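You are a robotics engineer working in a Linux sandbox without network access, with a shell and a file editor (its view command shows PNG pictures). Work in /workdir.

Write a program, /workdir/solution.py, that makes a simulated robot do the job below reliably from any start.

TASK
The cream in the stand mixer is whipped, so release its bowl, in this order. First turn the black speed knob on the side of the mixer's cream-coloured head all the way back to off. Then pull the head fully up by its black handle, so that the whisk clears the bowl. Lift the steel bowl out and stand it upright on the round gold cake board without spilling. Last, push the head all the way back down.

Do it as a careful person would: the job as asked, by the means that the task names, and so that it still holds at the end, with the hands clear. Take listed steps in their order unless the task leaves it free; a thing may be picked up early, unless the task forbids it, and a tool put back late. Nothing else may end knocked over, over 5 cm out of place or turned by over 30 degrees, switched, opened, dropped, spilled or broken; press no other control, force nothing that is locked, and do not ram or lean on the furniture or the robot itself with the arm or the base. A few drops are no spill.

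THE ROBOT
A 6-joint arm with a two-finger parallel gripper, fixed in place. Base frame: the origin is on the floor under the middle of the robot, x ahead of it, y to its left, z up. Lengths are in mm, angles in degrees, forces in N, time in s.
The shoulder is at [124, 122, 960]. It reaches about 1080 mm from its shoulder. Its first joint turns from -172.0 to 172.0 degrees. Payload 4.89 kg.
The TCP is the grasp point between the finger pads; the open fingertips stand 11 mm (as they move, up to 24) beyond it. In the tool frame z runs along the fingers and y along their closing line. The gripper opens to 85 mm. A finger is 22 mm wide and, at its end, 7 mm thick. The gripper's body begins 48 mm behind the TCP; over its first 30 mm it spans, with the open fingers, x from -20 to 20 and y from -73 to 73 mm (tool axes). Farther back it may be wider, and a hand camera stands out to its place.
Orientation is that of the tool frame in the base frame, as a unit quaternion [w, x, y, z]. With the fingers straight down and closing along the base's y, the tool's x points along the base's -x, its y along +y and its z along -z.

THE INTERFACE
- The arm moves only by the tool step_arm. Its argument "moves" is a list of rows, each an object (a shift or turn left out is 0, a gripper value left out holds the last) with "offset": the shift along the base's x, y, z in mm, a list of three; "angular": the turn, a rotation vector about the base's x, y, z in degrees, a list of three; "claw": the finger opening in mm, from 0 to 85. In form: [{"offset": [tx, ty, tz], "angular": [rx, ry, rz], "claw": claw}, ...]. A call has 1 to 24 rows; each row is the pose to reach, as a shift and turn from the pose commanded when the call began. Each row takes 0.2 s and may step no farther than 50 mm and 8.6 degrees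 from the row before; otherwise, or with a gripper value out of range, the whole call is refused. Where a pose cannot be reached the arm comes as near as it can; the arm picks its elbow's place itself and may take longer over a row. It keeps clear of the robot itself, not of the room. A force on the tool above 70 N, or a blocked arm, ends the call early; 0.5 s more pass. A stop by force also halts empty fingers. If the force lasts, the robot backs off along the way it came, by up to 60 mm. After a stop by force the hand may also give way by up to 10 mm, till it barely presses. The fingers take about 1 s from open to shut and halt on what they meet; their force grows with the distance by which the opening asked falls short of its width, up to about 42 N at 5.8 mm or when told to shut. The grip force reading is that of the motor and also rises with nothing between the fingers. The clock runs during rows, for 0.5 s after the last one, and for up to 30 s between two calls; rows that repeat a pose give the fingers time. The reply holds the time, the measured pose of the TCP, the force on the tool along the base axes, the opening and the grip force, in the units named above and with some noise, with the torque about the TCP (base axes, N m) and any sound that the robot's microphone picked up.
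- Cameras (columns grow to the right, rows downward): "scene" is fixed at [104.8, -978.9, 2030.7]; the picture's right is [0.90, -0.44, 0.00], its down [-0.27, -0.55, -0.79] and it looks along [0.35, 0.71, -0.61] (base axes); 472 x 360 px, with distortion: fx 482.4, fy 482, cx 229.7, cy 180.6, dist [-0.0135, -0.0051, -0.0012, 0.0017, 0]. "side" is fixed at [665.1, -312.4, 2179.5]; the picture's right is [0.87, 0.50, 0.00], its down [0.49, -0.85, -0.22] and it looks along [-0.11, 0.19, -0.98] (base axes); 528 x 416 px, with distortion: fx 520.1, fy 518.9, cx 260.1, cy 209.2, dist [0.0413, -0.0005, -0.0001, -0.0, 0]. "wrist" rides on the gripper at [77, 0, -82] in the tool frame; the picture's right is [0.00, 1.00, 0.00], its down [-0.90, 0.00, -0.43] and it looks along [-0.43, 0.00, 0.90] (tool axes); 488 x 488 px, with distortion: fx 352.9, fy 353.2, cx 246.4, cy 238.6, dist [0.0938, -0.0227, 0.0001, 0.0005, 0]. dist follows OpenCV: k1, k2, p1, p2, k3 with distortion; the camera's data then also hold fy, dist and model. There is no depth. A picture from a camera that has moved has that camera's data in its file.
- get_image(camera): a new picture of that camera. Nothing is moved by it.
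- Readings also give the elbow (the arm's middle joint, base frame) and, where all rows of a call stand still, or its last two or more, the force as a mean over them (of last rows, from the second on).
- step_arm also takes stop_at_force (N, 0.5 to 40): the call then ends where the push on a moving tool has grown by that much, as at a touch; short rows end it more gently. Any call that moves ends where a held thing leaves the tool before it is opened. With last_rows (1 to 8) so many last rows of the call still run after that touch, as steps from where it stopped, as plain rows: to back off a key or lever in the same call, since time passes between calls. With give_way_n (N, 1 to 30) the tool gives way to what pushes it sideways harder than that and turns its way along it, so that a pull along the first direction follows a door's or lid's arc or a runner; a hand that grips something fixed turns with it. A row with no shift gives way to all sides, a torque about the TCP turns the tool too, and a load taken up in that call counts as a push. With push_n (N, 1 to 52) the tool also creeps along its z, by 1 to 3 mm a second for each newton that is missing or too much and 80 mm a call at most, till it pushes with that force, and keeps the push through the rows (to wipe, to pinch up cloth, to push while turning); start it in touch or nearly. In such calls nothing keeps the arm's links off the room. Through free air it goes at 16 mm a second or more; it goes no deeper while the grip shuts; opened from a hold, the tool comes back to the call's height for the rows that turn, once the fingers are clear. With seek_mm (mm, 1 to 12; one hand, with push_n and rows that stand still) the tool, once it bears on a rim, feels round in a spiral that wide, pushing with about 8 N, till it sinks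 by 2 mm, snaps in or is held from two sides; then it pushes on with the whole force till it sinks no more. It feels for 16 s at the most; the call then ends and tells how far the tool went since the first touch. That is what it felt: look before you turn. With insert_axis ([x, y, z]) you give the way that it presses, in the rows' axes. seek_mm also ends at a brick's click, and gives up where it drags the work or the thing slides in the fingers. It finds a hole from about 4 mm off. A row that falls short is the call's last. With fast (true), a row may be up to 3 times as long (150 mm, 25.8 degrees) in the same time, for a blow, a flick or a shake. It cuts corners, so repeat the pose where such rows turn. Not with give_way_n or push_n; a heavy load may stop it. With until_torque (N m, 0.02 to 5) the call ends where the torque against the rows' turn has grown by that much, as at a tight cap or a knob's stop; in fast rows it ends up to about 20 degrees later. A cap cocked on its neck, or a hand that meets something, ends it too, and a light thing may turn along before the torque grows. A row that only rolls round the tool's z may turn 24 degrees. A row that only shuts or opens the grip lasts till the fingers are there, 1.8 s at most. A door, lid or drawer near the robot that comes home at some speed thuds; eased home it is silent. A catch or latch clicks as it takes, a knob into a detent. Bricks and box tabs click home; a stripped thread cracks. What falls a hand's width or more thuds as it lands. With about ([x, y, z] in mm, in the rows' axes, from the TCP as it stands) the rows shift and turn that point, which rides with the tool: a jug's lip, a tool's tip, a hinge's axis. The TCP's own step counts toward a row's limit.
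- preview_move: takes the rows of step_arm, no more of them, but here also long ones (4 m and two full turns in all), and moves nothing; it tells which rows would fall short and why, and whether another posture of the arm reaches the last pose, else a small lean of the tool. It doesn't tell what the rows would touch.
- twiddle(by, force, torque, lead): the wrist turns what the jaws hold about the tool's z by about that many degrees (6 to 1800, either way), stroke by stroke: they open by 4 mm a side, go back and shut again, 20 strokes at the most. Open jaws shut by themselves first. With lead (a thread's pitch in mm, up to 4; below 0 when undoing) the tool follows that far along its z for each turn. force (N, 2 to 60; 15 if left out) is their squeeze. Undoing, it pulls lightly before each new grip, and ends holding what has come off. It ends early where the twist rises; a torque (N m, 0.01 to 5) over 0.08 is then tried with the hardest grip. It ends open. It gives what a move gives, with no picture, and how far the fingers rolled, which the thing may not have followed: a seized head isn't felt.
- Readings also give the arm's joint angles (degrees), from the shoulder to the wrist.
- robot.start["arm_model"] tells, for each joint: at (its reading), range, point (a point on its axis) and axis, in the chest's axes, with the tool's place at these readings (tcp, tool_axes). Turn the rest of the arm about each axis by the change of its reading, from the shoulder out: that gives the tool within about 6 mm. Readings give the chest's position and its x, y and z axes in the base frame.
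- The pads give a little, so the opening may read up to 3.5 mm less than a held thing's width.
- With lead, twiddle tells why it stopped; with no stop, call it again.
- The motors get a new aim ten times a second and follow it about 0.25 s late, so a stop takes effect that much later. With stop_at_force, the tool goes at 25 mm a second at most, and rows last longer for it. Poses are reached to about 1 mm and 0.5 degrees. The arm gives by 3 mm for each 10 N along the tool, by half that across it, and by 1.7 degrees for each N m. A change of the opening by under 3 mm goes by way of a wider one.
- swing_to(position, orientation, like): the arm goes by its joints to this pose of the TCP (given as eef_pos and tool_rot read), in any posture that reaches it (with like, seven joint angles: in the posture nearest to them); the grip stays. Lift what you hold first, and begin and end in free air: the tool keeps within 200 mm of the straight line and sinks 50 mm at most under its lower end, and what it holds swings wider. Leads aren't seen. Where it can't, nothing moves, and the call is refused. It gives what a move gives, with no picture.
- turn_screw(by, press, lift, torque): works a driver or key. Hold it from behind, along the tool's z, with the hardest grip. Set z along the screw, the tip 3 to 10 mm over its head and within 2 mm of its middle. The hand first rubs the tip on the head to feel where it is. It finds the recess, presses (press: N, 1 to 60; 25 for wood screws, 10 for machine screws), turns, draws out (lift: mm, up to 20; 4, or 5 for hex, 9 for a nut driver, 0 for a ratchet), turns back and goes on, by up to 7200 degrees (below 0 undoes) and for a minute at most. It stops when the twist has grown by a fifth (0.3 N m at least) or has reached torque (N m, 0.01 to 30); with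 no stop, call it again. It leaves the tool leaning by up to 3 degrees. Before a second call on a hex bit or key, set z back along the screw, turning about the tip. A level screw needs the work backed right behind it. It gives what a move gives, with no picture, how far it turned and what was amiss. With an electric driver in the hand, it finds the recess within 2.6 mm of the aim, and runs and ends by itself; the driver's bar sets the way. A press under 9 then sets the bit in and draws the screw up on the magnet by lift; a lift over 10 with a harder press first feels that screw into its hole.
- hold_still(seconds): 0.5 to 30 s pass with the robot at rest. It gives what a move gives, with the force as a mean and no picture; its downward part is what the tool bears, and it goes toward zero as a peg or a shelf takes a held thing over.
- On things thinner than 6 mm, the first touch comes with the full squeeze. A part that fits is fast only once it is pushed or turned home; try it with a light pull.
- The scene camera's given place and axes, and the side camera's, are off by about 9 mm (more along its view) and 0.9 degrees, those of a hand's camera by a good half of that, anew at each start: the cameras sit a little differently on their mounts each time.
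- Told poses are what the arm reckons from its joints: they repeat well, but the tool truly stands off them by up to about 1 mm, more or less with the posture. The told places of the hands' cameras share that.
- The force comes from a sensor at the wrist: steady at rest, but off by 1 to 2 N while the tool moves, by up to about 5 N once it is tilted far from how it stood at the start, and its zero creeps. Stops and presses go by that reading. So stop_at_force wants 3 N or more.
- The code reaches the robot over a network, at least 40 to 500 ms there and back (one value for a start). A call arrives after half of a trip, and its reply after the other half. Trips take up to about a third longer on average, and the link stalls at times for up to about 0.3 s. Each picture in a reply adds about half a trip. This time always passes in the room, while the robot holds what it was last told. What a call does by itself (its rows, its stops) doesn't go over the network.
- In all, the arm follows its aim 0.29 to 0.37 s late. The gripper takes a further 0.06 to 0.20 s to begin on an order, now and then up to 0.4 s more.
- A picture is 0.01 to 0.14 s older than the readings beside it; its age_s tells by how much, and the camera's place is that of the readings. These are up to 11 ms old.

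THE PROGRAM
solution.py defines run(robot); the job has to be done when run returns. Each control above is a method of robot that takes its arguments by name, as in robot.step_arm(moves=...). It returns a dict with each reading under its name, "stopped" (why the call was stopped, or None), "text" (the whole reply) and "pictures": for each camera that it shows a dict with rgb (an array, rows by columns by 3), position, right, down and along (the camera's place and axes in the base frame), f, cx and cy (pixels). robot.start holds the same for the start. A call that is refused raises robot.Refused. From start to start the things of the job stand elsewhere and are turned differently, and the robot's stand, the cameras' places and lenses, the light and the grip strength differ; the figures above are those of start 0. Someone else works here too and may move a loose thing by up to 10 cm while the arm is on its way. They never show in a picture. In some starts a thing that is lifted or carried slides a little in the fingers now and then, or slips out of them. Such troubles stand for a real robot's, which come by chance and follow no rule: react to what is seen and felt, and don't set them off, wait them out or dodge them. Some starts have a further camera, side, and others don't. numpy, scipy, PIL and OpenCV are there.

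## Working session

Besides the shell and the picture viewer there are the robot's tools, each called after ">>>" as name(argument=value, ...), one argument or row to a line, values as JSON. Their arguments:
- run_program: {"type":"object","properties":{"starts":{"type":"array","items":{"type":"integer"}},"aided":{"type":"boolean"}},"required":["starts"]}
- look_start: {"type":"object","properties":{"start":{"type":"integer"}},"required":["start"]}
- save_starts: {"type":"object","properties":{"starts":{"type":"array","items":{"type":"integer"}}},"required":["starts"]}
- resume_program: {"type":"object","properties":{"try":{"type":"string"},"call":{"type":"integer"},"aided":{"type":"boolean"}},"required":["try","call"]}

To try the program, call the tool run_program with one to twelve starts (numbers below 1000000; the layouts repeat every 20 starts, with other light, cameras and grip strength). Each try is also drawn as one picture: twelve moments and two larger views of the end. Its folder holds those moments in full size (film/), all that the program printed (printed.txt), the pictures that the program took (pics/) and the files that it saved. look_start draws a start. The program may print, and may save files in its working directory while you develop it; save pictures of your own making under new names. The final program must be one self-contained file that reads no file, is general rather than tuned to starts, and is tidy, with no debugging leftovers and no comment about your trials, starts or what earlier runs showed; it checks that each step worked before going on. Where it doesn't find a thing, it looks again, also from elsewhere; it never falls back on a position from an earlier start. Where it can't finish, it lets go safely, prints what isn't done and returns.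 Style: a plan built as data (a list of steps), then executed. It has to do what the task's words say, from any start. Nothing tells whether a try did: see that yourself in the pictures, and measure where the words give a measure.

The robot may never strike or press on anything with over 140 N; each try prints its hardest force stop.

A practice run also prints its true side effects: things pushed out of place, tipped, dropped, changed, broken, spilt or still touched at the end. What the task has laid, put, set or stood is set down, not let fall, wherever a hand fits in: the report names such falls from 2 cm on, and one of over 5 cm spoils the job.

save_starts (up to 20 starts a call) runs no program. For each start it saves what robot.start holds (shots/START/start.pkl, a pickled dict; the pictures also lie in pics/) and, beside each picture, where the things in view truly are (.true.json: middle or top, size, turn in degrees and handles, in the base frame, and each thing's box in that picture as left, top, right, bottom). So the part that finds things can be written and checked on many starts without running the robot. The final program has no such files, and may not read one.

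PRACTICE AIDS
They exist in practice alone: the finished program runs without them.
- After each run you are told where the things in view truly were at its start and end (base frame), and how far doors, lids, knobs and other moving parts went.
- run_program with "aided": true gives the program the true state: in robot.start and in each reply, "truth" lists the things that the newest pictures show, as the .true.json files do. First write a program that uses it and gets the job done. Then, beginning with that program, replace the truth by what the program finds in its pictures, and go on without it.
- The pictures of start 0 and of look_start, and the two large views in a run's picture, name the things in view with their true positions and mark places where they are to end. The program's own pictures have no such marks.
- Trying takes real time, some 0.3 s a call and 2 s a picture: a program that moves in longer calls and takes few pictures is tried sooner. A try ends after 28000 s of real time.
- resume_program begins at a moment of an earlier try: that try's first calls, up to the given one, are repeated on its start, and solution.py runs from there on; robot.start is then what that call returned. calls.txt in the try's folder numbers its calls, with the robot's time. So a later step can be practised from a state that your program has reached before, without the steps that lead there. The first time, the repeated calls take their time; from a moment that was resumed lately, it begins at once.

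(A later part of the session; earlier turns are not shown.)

View /workdir/dev/ends022.png

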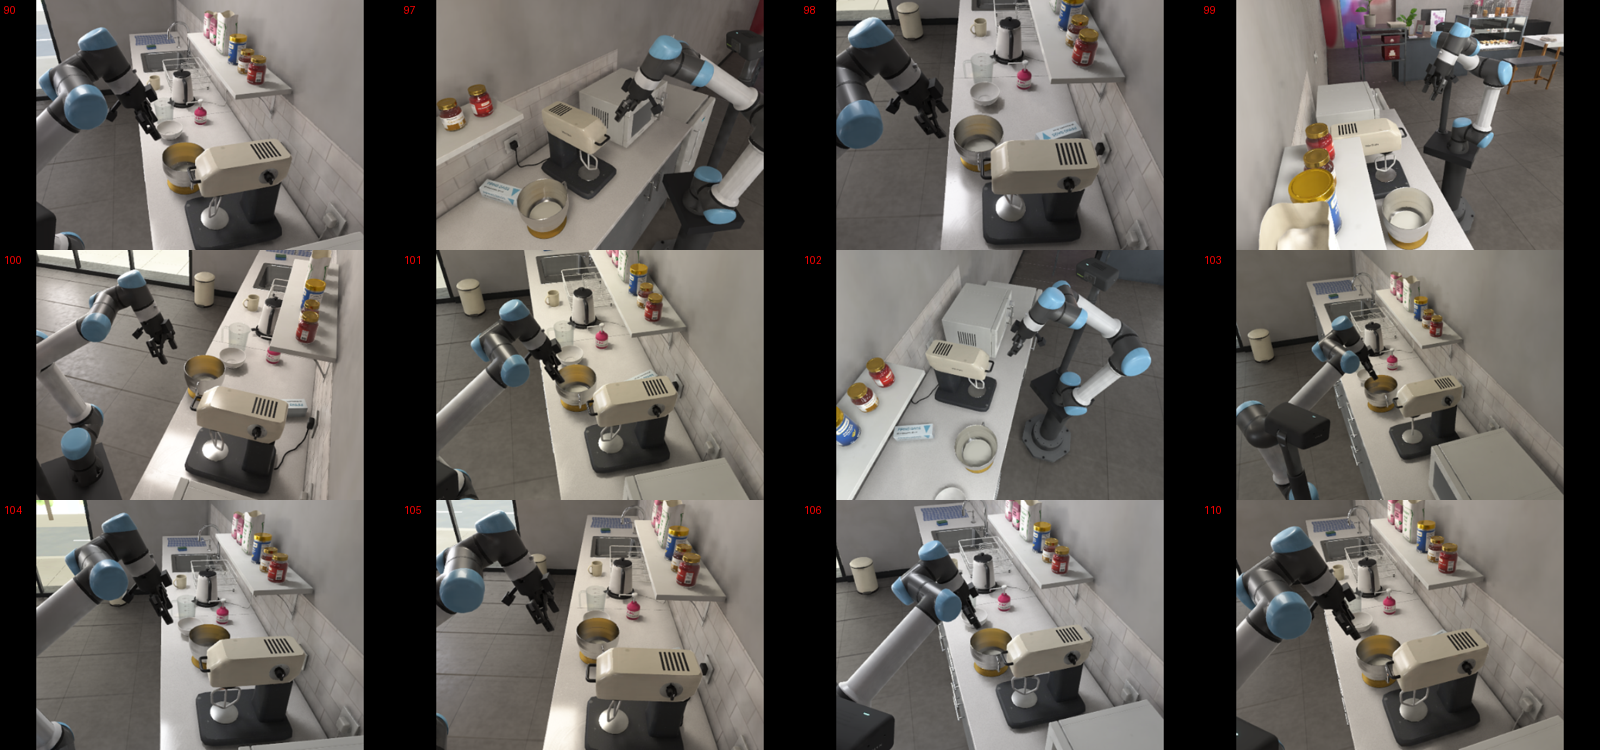

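View /workdir/runs/022_start90/film.png

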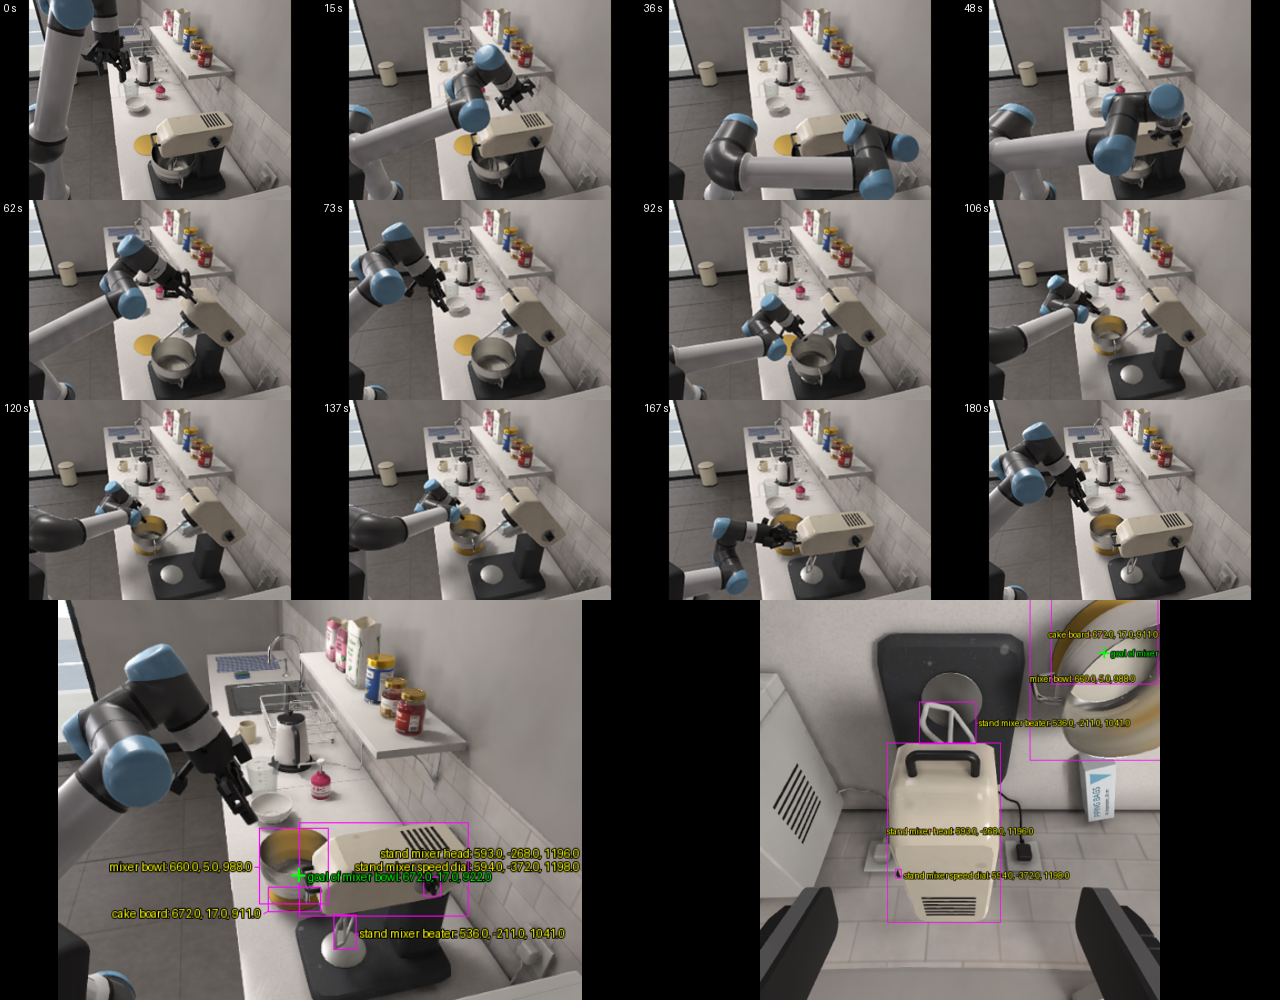

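>>> run_program(
  starts=[108,109,111,112,113,114,115,116,127,131,133,147],
  aided=false,
)

```text
start 108: the program ran to its end; ended at 185 s after 78 calls; force stops 0; side effects: none; picture: runs/023_start108/film.png
truly, at the start (base frame, mm): stand mixer speed dial middle [665.0, -372.0, 1198.0], turned to 40.0 degrees (shut 0.0, open 120.0); stand mixer head middle [664.0, -268.0, 1196.0], turned to -0.0 degrees (shut 0.0, open 50.0); mixer bowl middle [594.0, -224.0, 1026.0], turned -135.0 degrees; cake board middle [773.0, 23.0, 911.0], turned 147.0 degrees
truly, at the end (base frame, mm): stand mixer speed dial middle [665.0, -372.0, 1198.0], turned to 0.0 degrees (shut 0.0, open 120.0); stand mixer head middle [664.0, -268.0, 1196.0], turned to -0.0 degrees (shut 0.0, open 50.0); mixer bowl middle [761.0, 6.0, 988.0], turned -134.0 degrees; cake board middle [773.0, 23.0, 911.0], turned 147.0 degrees; stand mixer beater middle [607.0, -211.0, 1041.0], turned to 13464.8 degrees (shut 0.0, open 180.0)
truly, parts that move: stand mixer speed dial turns from 0 (shut) to 120 (open) degrees: 40 at the start, -0 to 40 on the way, 0 at the end; stand mixer head turns from 0 (shut) to 50 (open) degrees: -0 at the start, -0 to 50 on the way, -0 at the end; stand mixer beater turns from 0 (shut) to 180 (open) degrees: 6077.4 at the start, 6077.4 to 13464.8 on the way, 13464.8 at the end; microwave door turns from 0 (shut) to 100 (open) degrees: 0 at the start, 0 to 0 on the way, 0 at the end; colouring pump slides from 0 (shut) to 13 (open) mm: -0 at the start, -0 to -0 on the way, -0 at the end
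Done: find the mixer
Done: turn the speed knob to off
Done: pull the head fully up
Done: stand the bowl on the cake board
Done: push the head all the way down
Done: take the hand clear

start 109: the program ran to its end; ended at 181 s after 79 calls; force stops 0; side effects: none; picture: runs/023_start109/film.png
truly, at the start (base frame, mm): stand mixer speed dial middle [700.0, -407.0, 1198.0], turned to 40.0 degrees (shut 0.0, open 120.0); stand mixer head middle [699.0, -303.0, 1196.0], turned to -0.0 degrees (shut 0.0, open 50.0); mixer bowl middle [629.0, -259.0, 1026.0], turned -135.0 degrees; cake board middle [888.0, -10.0, 911.0], turned 66.0 degrees
truly, at the end (base frame, mm): stand mixer speed dial middle [700.0, -407.0, 1198.0], turned to 0.0 degrees (shut 0.0, open 120.0); stand mixer head middle [699.0, -303.0, 1196.0], turned to -0.0 degrees (shut 0.0, open 50.0); mixer bowl middle [877.0, -26.0, 988.0], turned -128.0 degrees; cake board middle [888.0, -10.0, 911.0], turned 66.0 degrees; stand mixer beater middle [642.0, -246.0, 1041.0], turned to 13061.6 degrees (shut 0.0, open 180.0)
truly, parts that move: stand mixer speed dial turns from 0 (shut) to 120 (open) degrees: 40 at the start, -0 to 40 on the way, 0 at the end; stand mixer head turns from 0 (shut) to 50 (open) degrees: -0 at the start, -0 to 50 on the way, -0 at the end; stand mixer beater turns from 0 (shut) to 180 (open) degrees: 5937 at the start, 5937 to 13061.6 on the way, 13061.6 at the end; microwave door turns from 0 (shut) to 100 (open) degrees: 0 at the start, 0 to 0 on the way, 0 at the end; microwave turntable turns from 0 (shut) to 90 (open) degrees: 0 at the start, 0 to 0 on the way, 0 at the end; top prep counter drawer slides from 0 (shut) to 475 (open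) mm: 0 at the start, 0 to 0 on the way, 0 at the end; colouring pump slides from 0 (shut) to 13 (open) mm: -0 at the start, -0 to -0 on the way, -0 at the end; second prep counter drawer slides from 0 (shut) to 475 (open) mm: 0 at the start, 0 to 0 on the way, 0 at the end
Done: find the mixer
Done: turn the speed knob to off
Done: pull the head fully up
Done: stand the bowl on the cake board
Done: push the head all the way down
Done: take the hand clear

start 111: the program ran to its end; ended at 189 s after 80 calls; force stops 0; side effects: none; picture: runs/023_start111/film.png
truly, at the start (base frame, mm): stand mixer speed dial middle [665.0, -372.0, 1198.0], turned to 40.0 degrees (shut 0.0, open 120.0); stand mixer head middle [664.0, -268.0, 1196.0], turned to -0.0 degrees (shut 0.0, open 50.0); mixer bowl middle [594.0, -224.0, 1026.0], turned -135.0 degrees; cake board middle [916.0, 77.0, 911.0], turned 29.0 degrees
truly, at the end (base frame, mm): stand mixer speed dial middle [665.0, -372.0, 1198.0], turned to 0.0 degrees (shut 0.0, open 120.0); stand mixer head middle [664.0, -268.0, 1196.0], turned to -0.0 degrees (shut 0.0, open 50.0); mixer bowl middle [908.0, 58.0, 988.0], turned -112.0 degrees; cake board middle [916.0, 77.0, 911.0], turned 29.0 degrees; stand mixer beater middle [607.0, -211.0, 1041.0], turned to 13356.8 degrees (shut 0.0, open 180.0)
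truly, parts that move: stand mixer speed dial turns from 0 (shut) to 120 (open) degrees: 40 at the start, -0 to 40 on the way, 0 at the end; stand mixer head turns from 0 (shut) to 50 (open) degrees: -0 at the start, -0 to 50 on the way, -0 at the end; stand mixer beater turns from 0 (shut) to 180 (open) degrees: 6055.8 at the start, 6055.8 to 13356.8 on the way, 13356.8 at the end; microwave door turns from 0 (shut) to 100 (open) degrees: 0 at the start, 0 to 0 on the way, 0 at the end; colouring pump slides from 0 (shut) to 13 (open) mm: -0 at the start, -0 to -0 on the way, -0 at the end
Done: find the mixer
Done: turn the speed knob to off
Done: pull the head fully up
Done: stand the bowl on the cake board
Done: push the head all the way down
Done: take the hand clear

start 112: the program ran to its end; ended at 199 s after 105 calls; force stops 0; side effects: none; picture: runs/023_start112/film.png
truly, at the start (base frame, mm): stand mixer speed dial middle [630.0, -407.0, 1198.0], turned to 40.0 degrees (shut 0.0, open 120.0); stand mixer head middle [629.0, -303.0, 1196.0], turned to -0.0 degrees (shut 0.0, open 50.0); mixer bowl middle [558.0, -259.0, 1026.0], turned -135.0 degrees; cake board middle [678.0, 93.0, 911.0], turned 10.0 degrees
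truly, at the end (base frame, mm): stand mixer speed dial middle [630.0, -407.0, 1198.0], turned to 0.0 degrees (shut 0.0, open 120.0); stand mixer head middle [629.0, -303.0, 1196.0], turned to -0.0 degrees (shut 0.0, open 50.0); mixer bowl middle [666.0, 78.0, 988.0], turned -134.0 degrees; cake board middle [679.0, 96.0, 911.0], turned 11.0 degrees; stand mixer beater middle [571.0, -246.0, 1041.0], turned to 11765.6 degrees (shut 0.0, open 180.0)
truly, parts that move: stand mixer speed dial turns from 0 (shut) to 120 (open) degrees: 40 at the start, -0 to 40 on the way, 0 at the end; stand mixer head turns from 0 (shut) to 50 (open) degrees: -0 at the start, -0 to 50 on the way, -0 at the end; stand mixer beater turns from 0 (shut) to 180 (open) degrees: 6045 at the start, 6045 to 11765.6 on the way, 11765.6 at the end; microwave door turns from 0 (shut) to 100 (open) degrees: 0 at the start, 0 to 0 on the way, 0 at the end; top prep counter drawer slides from 0 (shut) to 475 (open) mm: 0 at the start, 0 to 0 on the way, 0 at the end; colouring pump slides from 0 (shut) to 13 (open) mm: -0 at the start, -0 to -0 on the way, -0 at the end
Done: find the mixer
Done: turn the speed knob to off
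Done: pull the head fully up
stand the bowl on the cake board: the hand no longer bears the bowl
Done: stand the bowl on the cake board
Done: push the head all the way down
Done: take the hand clear

start 113: the program ran to its end; ended at 157 s after 79 calls; force stops 0; side effects: none; picture: runs/023_start113/film.png
truly, at the start (base frame, mm): stand mixer speed dial middle [700.0, -407.0, 1198.0], turned to 40.0 degrees (shut 0.0, open 120.0); stand mixer head middle [699.0, -303.0, 1196.0], turned to -0.0 degrees (shut 0.0, open 50.0); mixer bowl middle [629.0, -259.0, 1026.0], turned -135.0 degrees; cake board middle [865.0, 89.0, 911.0], turned -13.0 degrees
truly, at the end (base frame, mm): stand mixer speed dial middle [700.0, -407.0, 1198.0], turned to 0.0 degrees (shut 0.0, open 120.0); stand mixer head middle [699.0, -303.0, 1196.0], turned to -0.0 degrees (shut 0.0, open 50.0); mixer bowl middle [853.0, 75.0, 988.0], turned -130.0 degrees; cake board middle [865.0, 89.0, 911.0], turned -13.0 degrees; stand mixer beater middle [642.0, -246.0, 1041.0], turned to 11261.6 degrees (shut 0.0, open 180.0)
truly, parts that move: stand mixer speed dial turns from 0 (shut) to 120 (open) degrees: 40 at the start, -0 to 40 on the way, 0 at the end; stand mixer head turns from 0 (shut) to 50 (open) degrees: -0 at the start, -0 to 50 on the way, -0 at the end; stand mixer beater turns from 0 (shut) to 180 (open) degrees: 5501.4 at the start, 5501.4 to 11261.6 on the way, 11261.6 at the end; microwave door turns from 0 (shut) to 100 (open) degrees: 0 at the start, 0 to 0 on the way, 0 at the end; top prep counter drawer slides from 0 (shut) to 475 (open) mm: 0 at the start, 0 to 0 on the way, 0 at the end; colouring pump slides from 0 (shut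) to 13 (open) mm: -0 at the start, -0 to -0 on the way, -0 at the end; second prep counter drawer slides from 0 (shut) to 475 (open) mm: 0 at the start, 0 to 0 on the way, 0 at the end
Done: find the mixer
Done: turn the speed knob to off
Done: pull the head fully up
Done: stand the bowl on the cake board
Done: push the head all the way down
Done: take the hand clear

start 114: the program ran to its end; ended at 190 s after 80 calls; force stops 0; side effects: none; picture: runs/023_start114/film.png
truly, at the start (base frame, mm): stand mixer speed dial middle [700.0, -407.0, 1198.0], turned to 40.0 degrees (shut 0.0, open 120.0); stand mixer head middle [699.0, -303.0, 1196.0], turned to -0.0 degrees (shut 0.0, open 50.0); mixer bowl middle [629.0, -259.0, 1026.0], turned -135.0 degrees; cake board middle [729.0, 76.0, 911.0], turned -85.0 degrees
truly, at the end (base frame, mm): stand mixer speed dial middle [700.0, -407.0, 1198.0], turned to 0.0 degrees (shut 0.0, open 120.0); stand mixer head middle [699.0, -303.0, 1196.0], turned to -0.0 degrees (shut 0.0, open 50.0); mixer bowl middle [716.0, 62.0, 988.0], turned -135.0 degrees; cake board middle [729.0, 76.0, 911.0], turned -85.0 degrees; stand mixer beater middle [642.0, -246.0, 1041.0], turned to 13954.4 degrees (shut 0.0, open 180.0)
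truly, parts that move: stand mixer speed dial turns from 0 (shut) to 120 (open) degrees: 40 at the start, -0 to 40 on the way, 0 at the end; stand mixer head turns from 0 (shut) to 50 (open) degrees: -0 at the start, -0 to 50 on the way, -0 at the end; stand mixer beater turns from 0 (shut) to 180 (open) degrees: 6275.4 at the start, 6275.4 to 13954.4 on the way, 13954.4 at the end; microwave door turns from 0 (shut) to 100 (open) degrees: 0 at the start, 0 to 0 on the way, 0 at the end; top prep counter drawer slides from 0 (shut) to 475 (open) mm: 0 at the start, 0 to 0 on the way, 0 at the end
Done: find the mixer
Done: turn the speed knob to off
Done: pull the head fully up
Done: stand the bowl on the cake board
Done: push the head all the way down
Done: take the hand clear

start 115: the program ran to its end; ended at 166 s after 79 calls; force stops 0; side effects: none; picture: runs/023_start115/film.png
truly, at the start (base frame, mm): stand mixer speed dial middle [665.0, -301.0, 1198.0], turned to 40.0 degrees (shut 0.0, open 120.0); stand mixer head middle [664.0, -197.0, 1196.0], turned to -0.0 degrees (shut 0.0, open 50.0); mixer bowl middle [594.0, -153.0, 1026.0], turned -135.0 degrees; cake board middle [837.0, 175.0, 911.0], turned 172.0 degrees
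truly, at the end (base frame, mm): stand mixer speed dial middle [665.0, -301.0, 1198.0], turned to 0.0 degrees (shut 0.0, open 120.0); stand mixer head middle [664.0, -197.0, 1196.0], turned to -0.0 degrees (shut 0.0, open 50.0); mixer bowl middle [825.0, 161.0, 988.0], turned -122.0 degrees; cake board middle [837.0, 175.0, 911.0], turned 172.0 degrees; stand mixer beater middle [607.0, -140.0, 1041.0], turned to 12118.4 degrees (shut 0.0, open 180.0)
truly, parts that move: stand mixer speed dial turns from 0 (shut) to 120 (open) degrees: 40 at the start, -0 to 40 on the way, 0 at the end; stand mixer head turns from 0 (shut) to 50 (open) degrees: -0 at the start, -0 to 50 on the way, -0 at the end; stand mixer beater turns from 0 (shut) to 180 (open) degrees: 6073.8 at the start, 6073.8 to 12118.4 on the way, 12118.4 at the end; microwave door turns from 0 (shut) to 100 (open) degrees: 0 at the start, 0 to 0 on the way, 0 at the end; colouring pump slides from 0 (shut) to 13 (open) mm: -0 at the start, -0 to -0 on the way, -0 at the end
Done: find the mixer
Done: turn the speed knob to off
Done: pull the head fully up
Done: stand the bowl on the cake board
Done: push the head all the way down
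Done: take the hand clear

start 116: the program ran to its end; ended at 189 s after 80 calls; force stops 0; side effects: none; picture: runs/023_start116/film.png
truly, at the start (base frame, mm): stand mixer speed dial middle [700.0, -336.0, 1198.0], turned to 40.0 degrees (shut 0.0, open 120.0); stand mixer head middle [699.0, -232.0, 1196.0], turned to -0.0 degrees (shut 0.0, open 50.0); mixer bowl middle [629.0, -188.0, 1026.0], turned -135.0 degrees; cake board middle [765.0, 181.0, 911.0], turned 25.0 degrees
truly, at the end (base frame, mm): stand mixer speed dial middle [700.0, -336.0, 1198.0], turned to 0.0 degrees (shut 0.0, open 120.0); stand mixer head middle [699.0, -232.0, 1196.0], turned to -0.0 degrees (shut 0.0, open 50.0); mixer bowl middle [752.0, 164.0, 988.0], turned -134.0 degrees; cake board middle [765.0, 181.0, 911.0], turned 25.0 degrees; stand mixer beater middle [642.0, -175.0, 1041.0], turned to 13371.2 degrees (shut 0.0, open 180.0)
truly, parts that move: stand mixer speed dial turns from 0 (shut) to 120 (open) degrees: 40 at the start, -0 to 40 on the way, 0 at the end; stand mixer head turns from 0 (shut) to 50 (open) degrees: -0 at the start, -0 to 50 on the way, -0 at the end; stand mixer beater turns from 0 (shut) to 180 (open) degrees: 5908.2 at the start, 5908.2 to 13371.2 on the way, 13371.2 at the end; microwave door turns from 0 (shut) to 100 (open) degrees: 0 at the start, 0 to 0 on the way, 0 at the end; colouring pump slides from 0 (shut) to 13 (open) mm: -0 at the start, -0 to -0 on the way, -0 at the end
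Done: find the mixer
Done: turn the speed knob to off
Done: pull the head fully up
Done: stand the bowl on the cake board
Done: push the head all the way down
Done: take the hand clear

start 127: the program ran to its end; ended at 172 s after 80 calls; force stops 0; side effects: none; picture: runs/023_start127/film.png
truly, at the start (base frame, mm): stand mixer speed dial middle [665.0, -301.0, 1198.0], turned to 40.0 degrees (shut 0.0, open 120.0); stand mixer head middle [664.0, -197.0, 1196.0], turned to -0.0 degrees (shut 0.0, open 50.0); mixer bowl middle [594.0, -153.0, 1026.0], turned -135.0 degrees; cake board middle [800.0, 282.0, 911.0], turned 130.0 degrees
truly, at the end (base frame, mm): stand mixer speed dial middle [665.0, -301.0, 1198.0], turned to 0.0 degrees (shut 0.0, open 120.0); stand mixer head middle [664.0, -197.0, 1196.0], turned to -0.0 degrees (shut 0.0, open 50.0); mixer bowl middle [789.0, 266.0, 988.0], turned -118.0 degrees; cake board middle [800.0, 282.0, 911.0], turned 130.0 degrees; stand mixer beater middle [607.0, -140.0, 1041.0], turned to 12348.8 degrees (shut 0.0, open 180.0)
truly, parts that move: stand mixer speed dial turns from 0 (shut) to 120 (open) degrees: 40 at the start, -0 to 40 on the way, 0 at the end; stand mixer head turns from 0 (shut) to 50 (open) degrees: -0 at the start, -0 to 50 on the way, -0 at the end; stand mixer beater turns from 0 (shut) to 180 (open) degrees: 5980.2 at the start, 5980.2 to 12348.8 on the way, 12348.8 at the end; microwave door turns from 0 (shut) to 100 (open) degrees: 0 at the start, 0 to 0 on the way, 0 at the end; colouring pump slides from 0 (shut) to 13 (open) mm: -0 at the start, -0 to -0 on the way, -0 at the end
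Done: find the mixer
Done: turn the speed knob to off
Done: pull the head fully up
Done: stand the bowl on the cake board
Done: push the head all the way down
Done: take the hand clear

start 131: the program ran to its end; ended at 164 s after 80 calls; force stops 0; side effects: none; picture: runs/023_start131/film.png
truly, at the start (base frame, mm): stand mixer speed dial middle [665.0, -372.0, 1198.0], turned to 40.0 degrees (shut 0.0, open 120.0); stand mixer head middle [664.0, -268.0, 1196.0], turned to -0.0 degrees (shut 0.0, open 50.0); mixer bowl middle [594.0, -224.0, 1026.0], turned -135.0 degrees; cake board middle [916.0, 77.0, 911.0], turned 29.0 degrees
truly, at the end (base frame, mm): stand mixer speed dial middle [665.0, -372.0, 1198.0], turned to 0.0 degrees (shut 0.0, open 120.0); stand mixer head middle [664.0, -268.0, 1196.0], turned to -0.0 degrees (shut 0.0, open 50.0); mixer bowl middle [906.0, 61.0, 988.0], turned -112.0 degrees; cake board middle [916.0, 77.0, 911.0], turned 29.0 degrees; stand mixer beater middle [607.0, -211.0, 1041.0], turned to 11621.6 degrees (shut 0.0, open 180.0)
truly, parts that move: stand mixer speed dial turns from 0 (shut) to 120 (open) degrees: 40 at the start, -0 to 40 on the way, 0 at the end; stand mixer head turns from 0 (shut) to 50 (open) degrees: -0 at the start, -0 to 50 on the way, -0 at the end; stand mixer beater turns from 0 (shut) to 180 (open) degrees: 5501.4 at the start, 5501.4 to 11621.6 on the way, 11621.6 at the end; microwave door turns from 0 (shut) to 100 (open) degrees: 0 at the start, 0 to 0 on the way, 0 at the end; top prep counter drawer slides from 0 (shut) to 475 (open) mm: 0 at the start, 0 to 0 on the way, 0 at the end; colouring pump slides from 0 (shut) to 13 (open) mm: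 -0 at the start, -0 to -0 on the way, -0 at the end; second prep counter drawer slides from 0 (shut) to 475 (open) mm: 0 at the start, 0 to 0 on the way, 0 at the end
Done: find the mixer
Done: turn the speed knob to off
Done: pull the head fully up
Done: stand the bowl on the cake board
Done: push the head all the way down
Done: take the hand clear

start 133: the program ran to its end; ended at 157 s after 79 calls; force stops 0; side effects: none; picture: runs/023_start133/film.png
truly, at the start (base frame, mm): stand mixer speed dial middle [700.0, -407.0, 1198.0], turned to 40.0 degrees (shut 0.0, open 120.0); stand mixer head middle [699.0, -303.0, 1196.0], turned to -0.0 degrees (shut 0.0, open 50.0); mixer bowl middle [629.0, -259.0, 1026.0], turned -135.0 degrees; cake board middle [865.0, 89.0, 911.0], turned -13.0 degrees
truly, at the end (base frame, mm): stand mixer speed dial middle [700.0, -407.0, 1198.0], turned to 0.0 degrees (shut 0.0, open 120.0); stand mixer head middle [699.0, -303.0, 1196.0], turned to -0.0 degrees (shut 0.0, open 50.0); mixer bowl middle [854.0, 74.0, 988.0], turned -128.0 degrees; cake board middle [865.0, 89.0, 911.0], turned -13.0 degrees; stand mixer beater middle [642.0, -246.0, 1041.0], turned to 11535.2 degrees (shut 0.0, open 180.0)
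truly, parts that move: stand mixer speed dial turns from 0 (shut) to 120 (open) degrees: 40 at the start, -0 to 40 on the way, 0 at the end; stand mixer head turns from 0 (shut) to 50 (open) degrees: -0 at the start, -0 to 50 on the way, -0 at the end; stand mixer beater turns from 0 (shut) to 180 (open) degrees: 5843.4 at the start, 5843.4 to 11535.2 on the way, 11535.2 at the end; microwave door turns from 0 (shut) to 100 (open) degrees: 0 at the start, 0 to 0 on the way, 0 at the end; colouring pump slides from 0 (shut) to 13 (open) mm: -0 at the start, -0 to -0 on the way, -0 at the end
Done: find the mixer
Done: turn the speed knob to off
Done: pull the head fully up
Done: stand the bowl on the cake board
Done: push the head all the way down
Done: take the hand clear

start 147: the program ran to its end; ended at 173 s after 80 calls; force stops 0; side effects: none; picture: runs/023_start147/film.png
truly, at the start (base frame, mm): stand mixer speed dial middle [665.0, -301.0, 1198.0], turned to 40.0 degrees (shut 0.0, open 120.0); stand mixer head middle [664.0, -197.0, 1196.0], turned to -0.0 degrees (shut 0.0, open 50.0); mixer bowl middle [594.0, -153.0, 1026.0], turned -135.0 degrees; cake board middle [800.0, 282.0, 911.0], turned 130.0 degrees
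truly, at the end (base frame, mm): stand mixer speed dial middle [665.0, -301.0, 1198.0], turned to 0.0 degrees (shut 0.0, open 120.0); stand mixer head middle [664.0, -197.0, 1196.0], turned to -0.0 degrees (shut 0.0, open 50.0); mixer bowl middle [791.0, 264.0, 988.0], turned -117.0 degrees; cake board middle [800.0, 282.0, 911.0], turned 130.0 degrees; stand mixer beater middle [607.0, -140.0, 1041.0], turned to 11974.4 degrees (shut 0.0, open 180.0)
truly, parts that move: stand mixer speed dial turns from 0 (shut) to 120 (open) degrees: 40 at the start, -0 to 40 on the way, 0 at the end; stand mixer head turns from 0 (shut) to 50 (open) degrees: -0 at the start, -0 to 50 on the way, -0 at the end; stand mixer beater turns from 0 (shut) to 180 (open) degrees: 5645.4 at the start, 5645.4 to 11974.4 on the way, 11974.4 at the end; microwave door turns from 0 (shut) to 100 (open) degrees: 0 at the start, 0 to 0 on the way, 0 at the end; top prep counter drawer slides from 0 (shut) to 475 (open) mm: 0 at the start, 0 to 0 on the way, 0 at the end; colouring pump slides from 0 (shut) to 13 (open) mm: -0 at the start, -0 to -0 on the way, -0 at the end
Done: find the mixer
Done: turn the speed knob to off
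Done: pull the head fully up
Done: stand the bowl on the cake board
Done: push the head all the way down
Done: take the hand clear
```

```bash
cd /workdir && md5sum solution.py dev/src.py runs/023_start112/solution.py runs/022_start90/solution.py; grep -nE "open\(|imwrite|pickle|truth" solution.py; python3 - <<'E'
from PIL import Image, ImageDraw
import glob
ims=[]
for s in [108,109,111,112,113,114,115,116,127,131,133,147]:
    f=sorted(glob.glob(f'runs/023_start{s}/film/11_*.png'))[0]
    im=Image.open(f).convert('RGB'); im=im.resize((400,int(400*im.height/im.width)))
    ImageDraw.Draw(im).text((4,4),str(s),fill=(255,0,0)); ims.append(im)
h=max(i.height for i in ims)
M=Image.new('RGB',(1600,3*h))
for k,i in enumerate(ims): M.paste(i,(400*(k%4),h*(k//4)))
M.save('dev/ends023.png')
E
```

```text
255725aab7cde363ebbbc3af30f4f839  solution.py
255725aab7cde363ebbbc3af30f4f839  dev/src.py
255725aab7cde363ebbbc3af30f4f839  runs/023_start112/solution.py
255725aab7cde363ebbbc3af30f4f839  runs/022_start90/solution.py
```

View /workdir/dev/ends023.png

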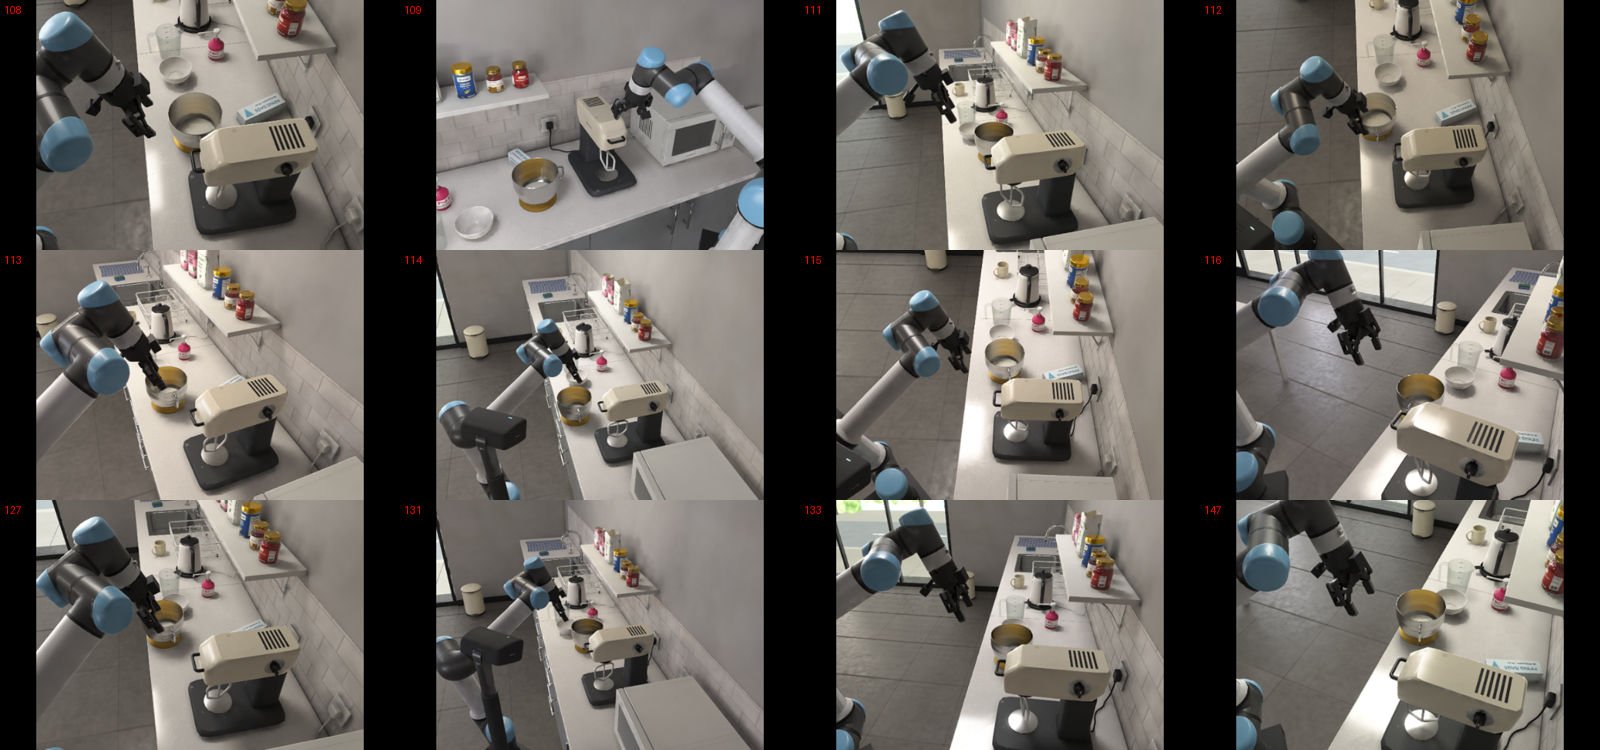

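View /workdir/runs/023_start112/film.png

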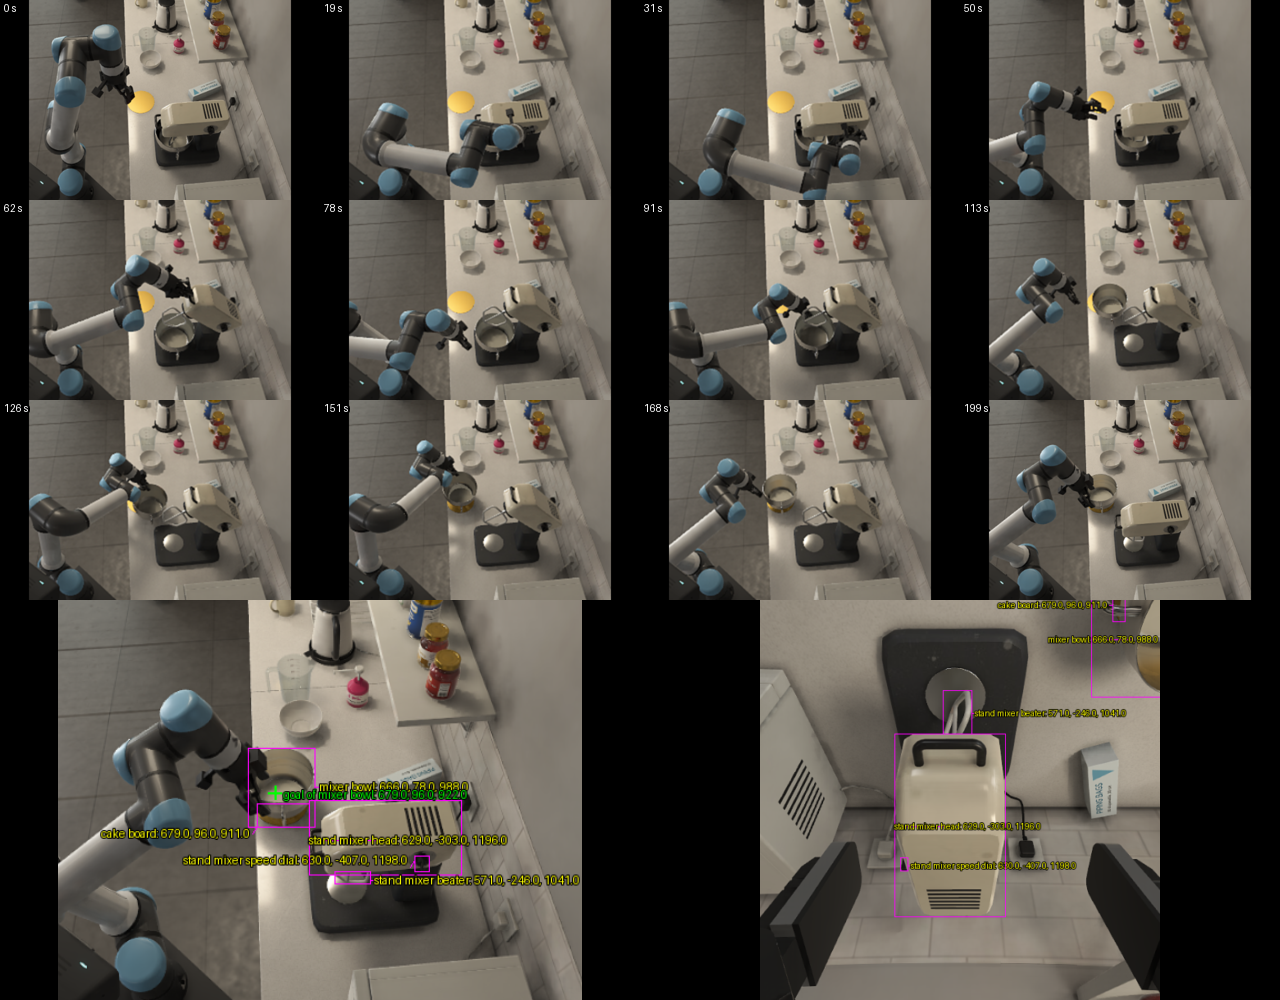

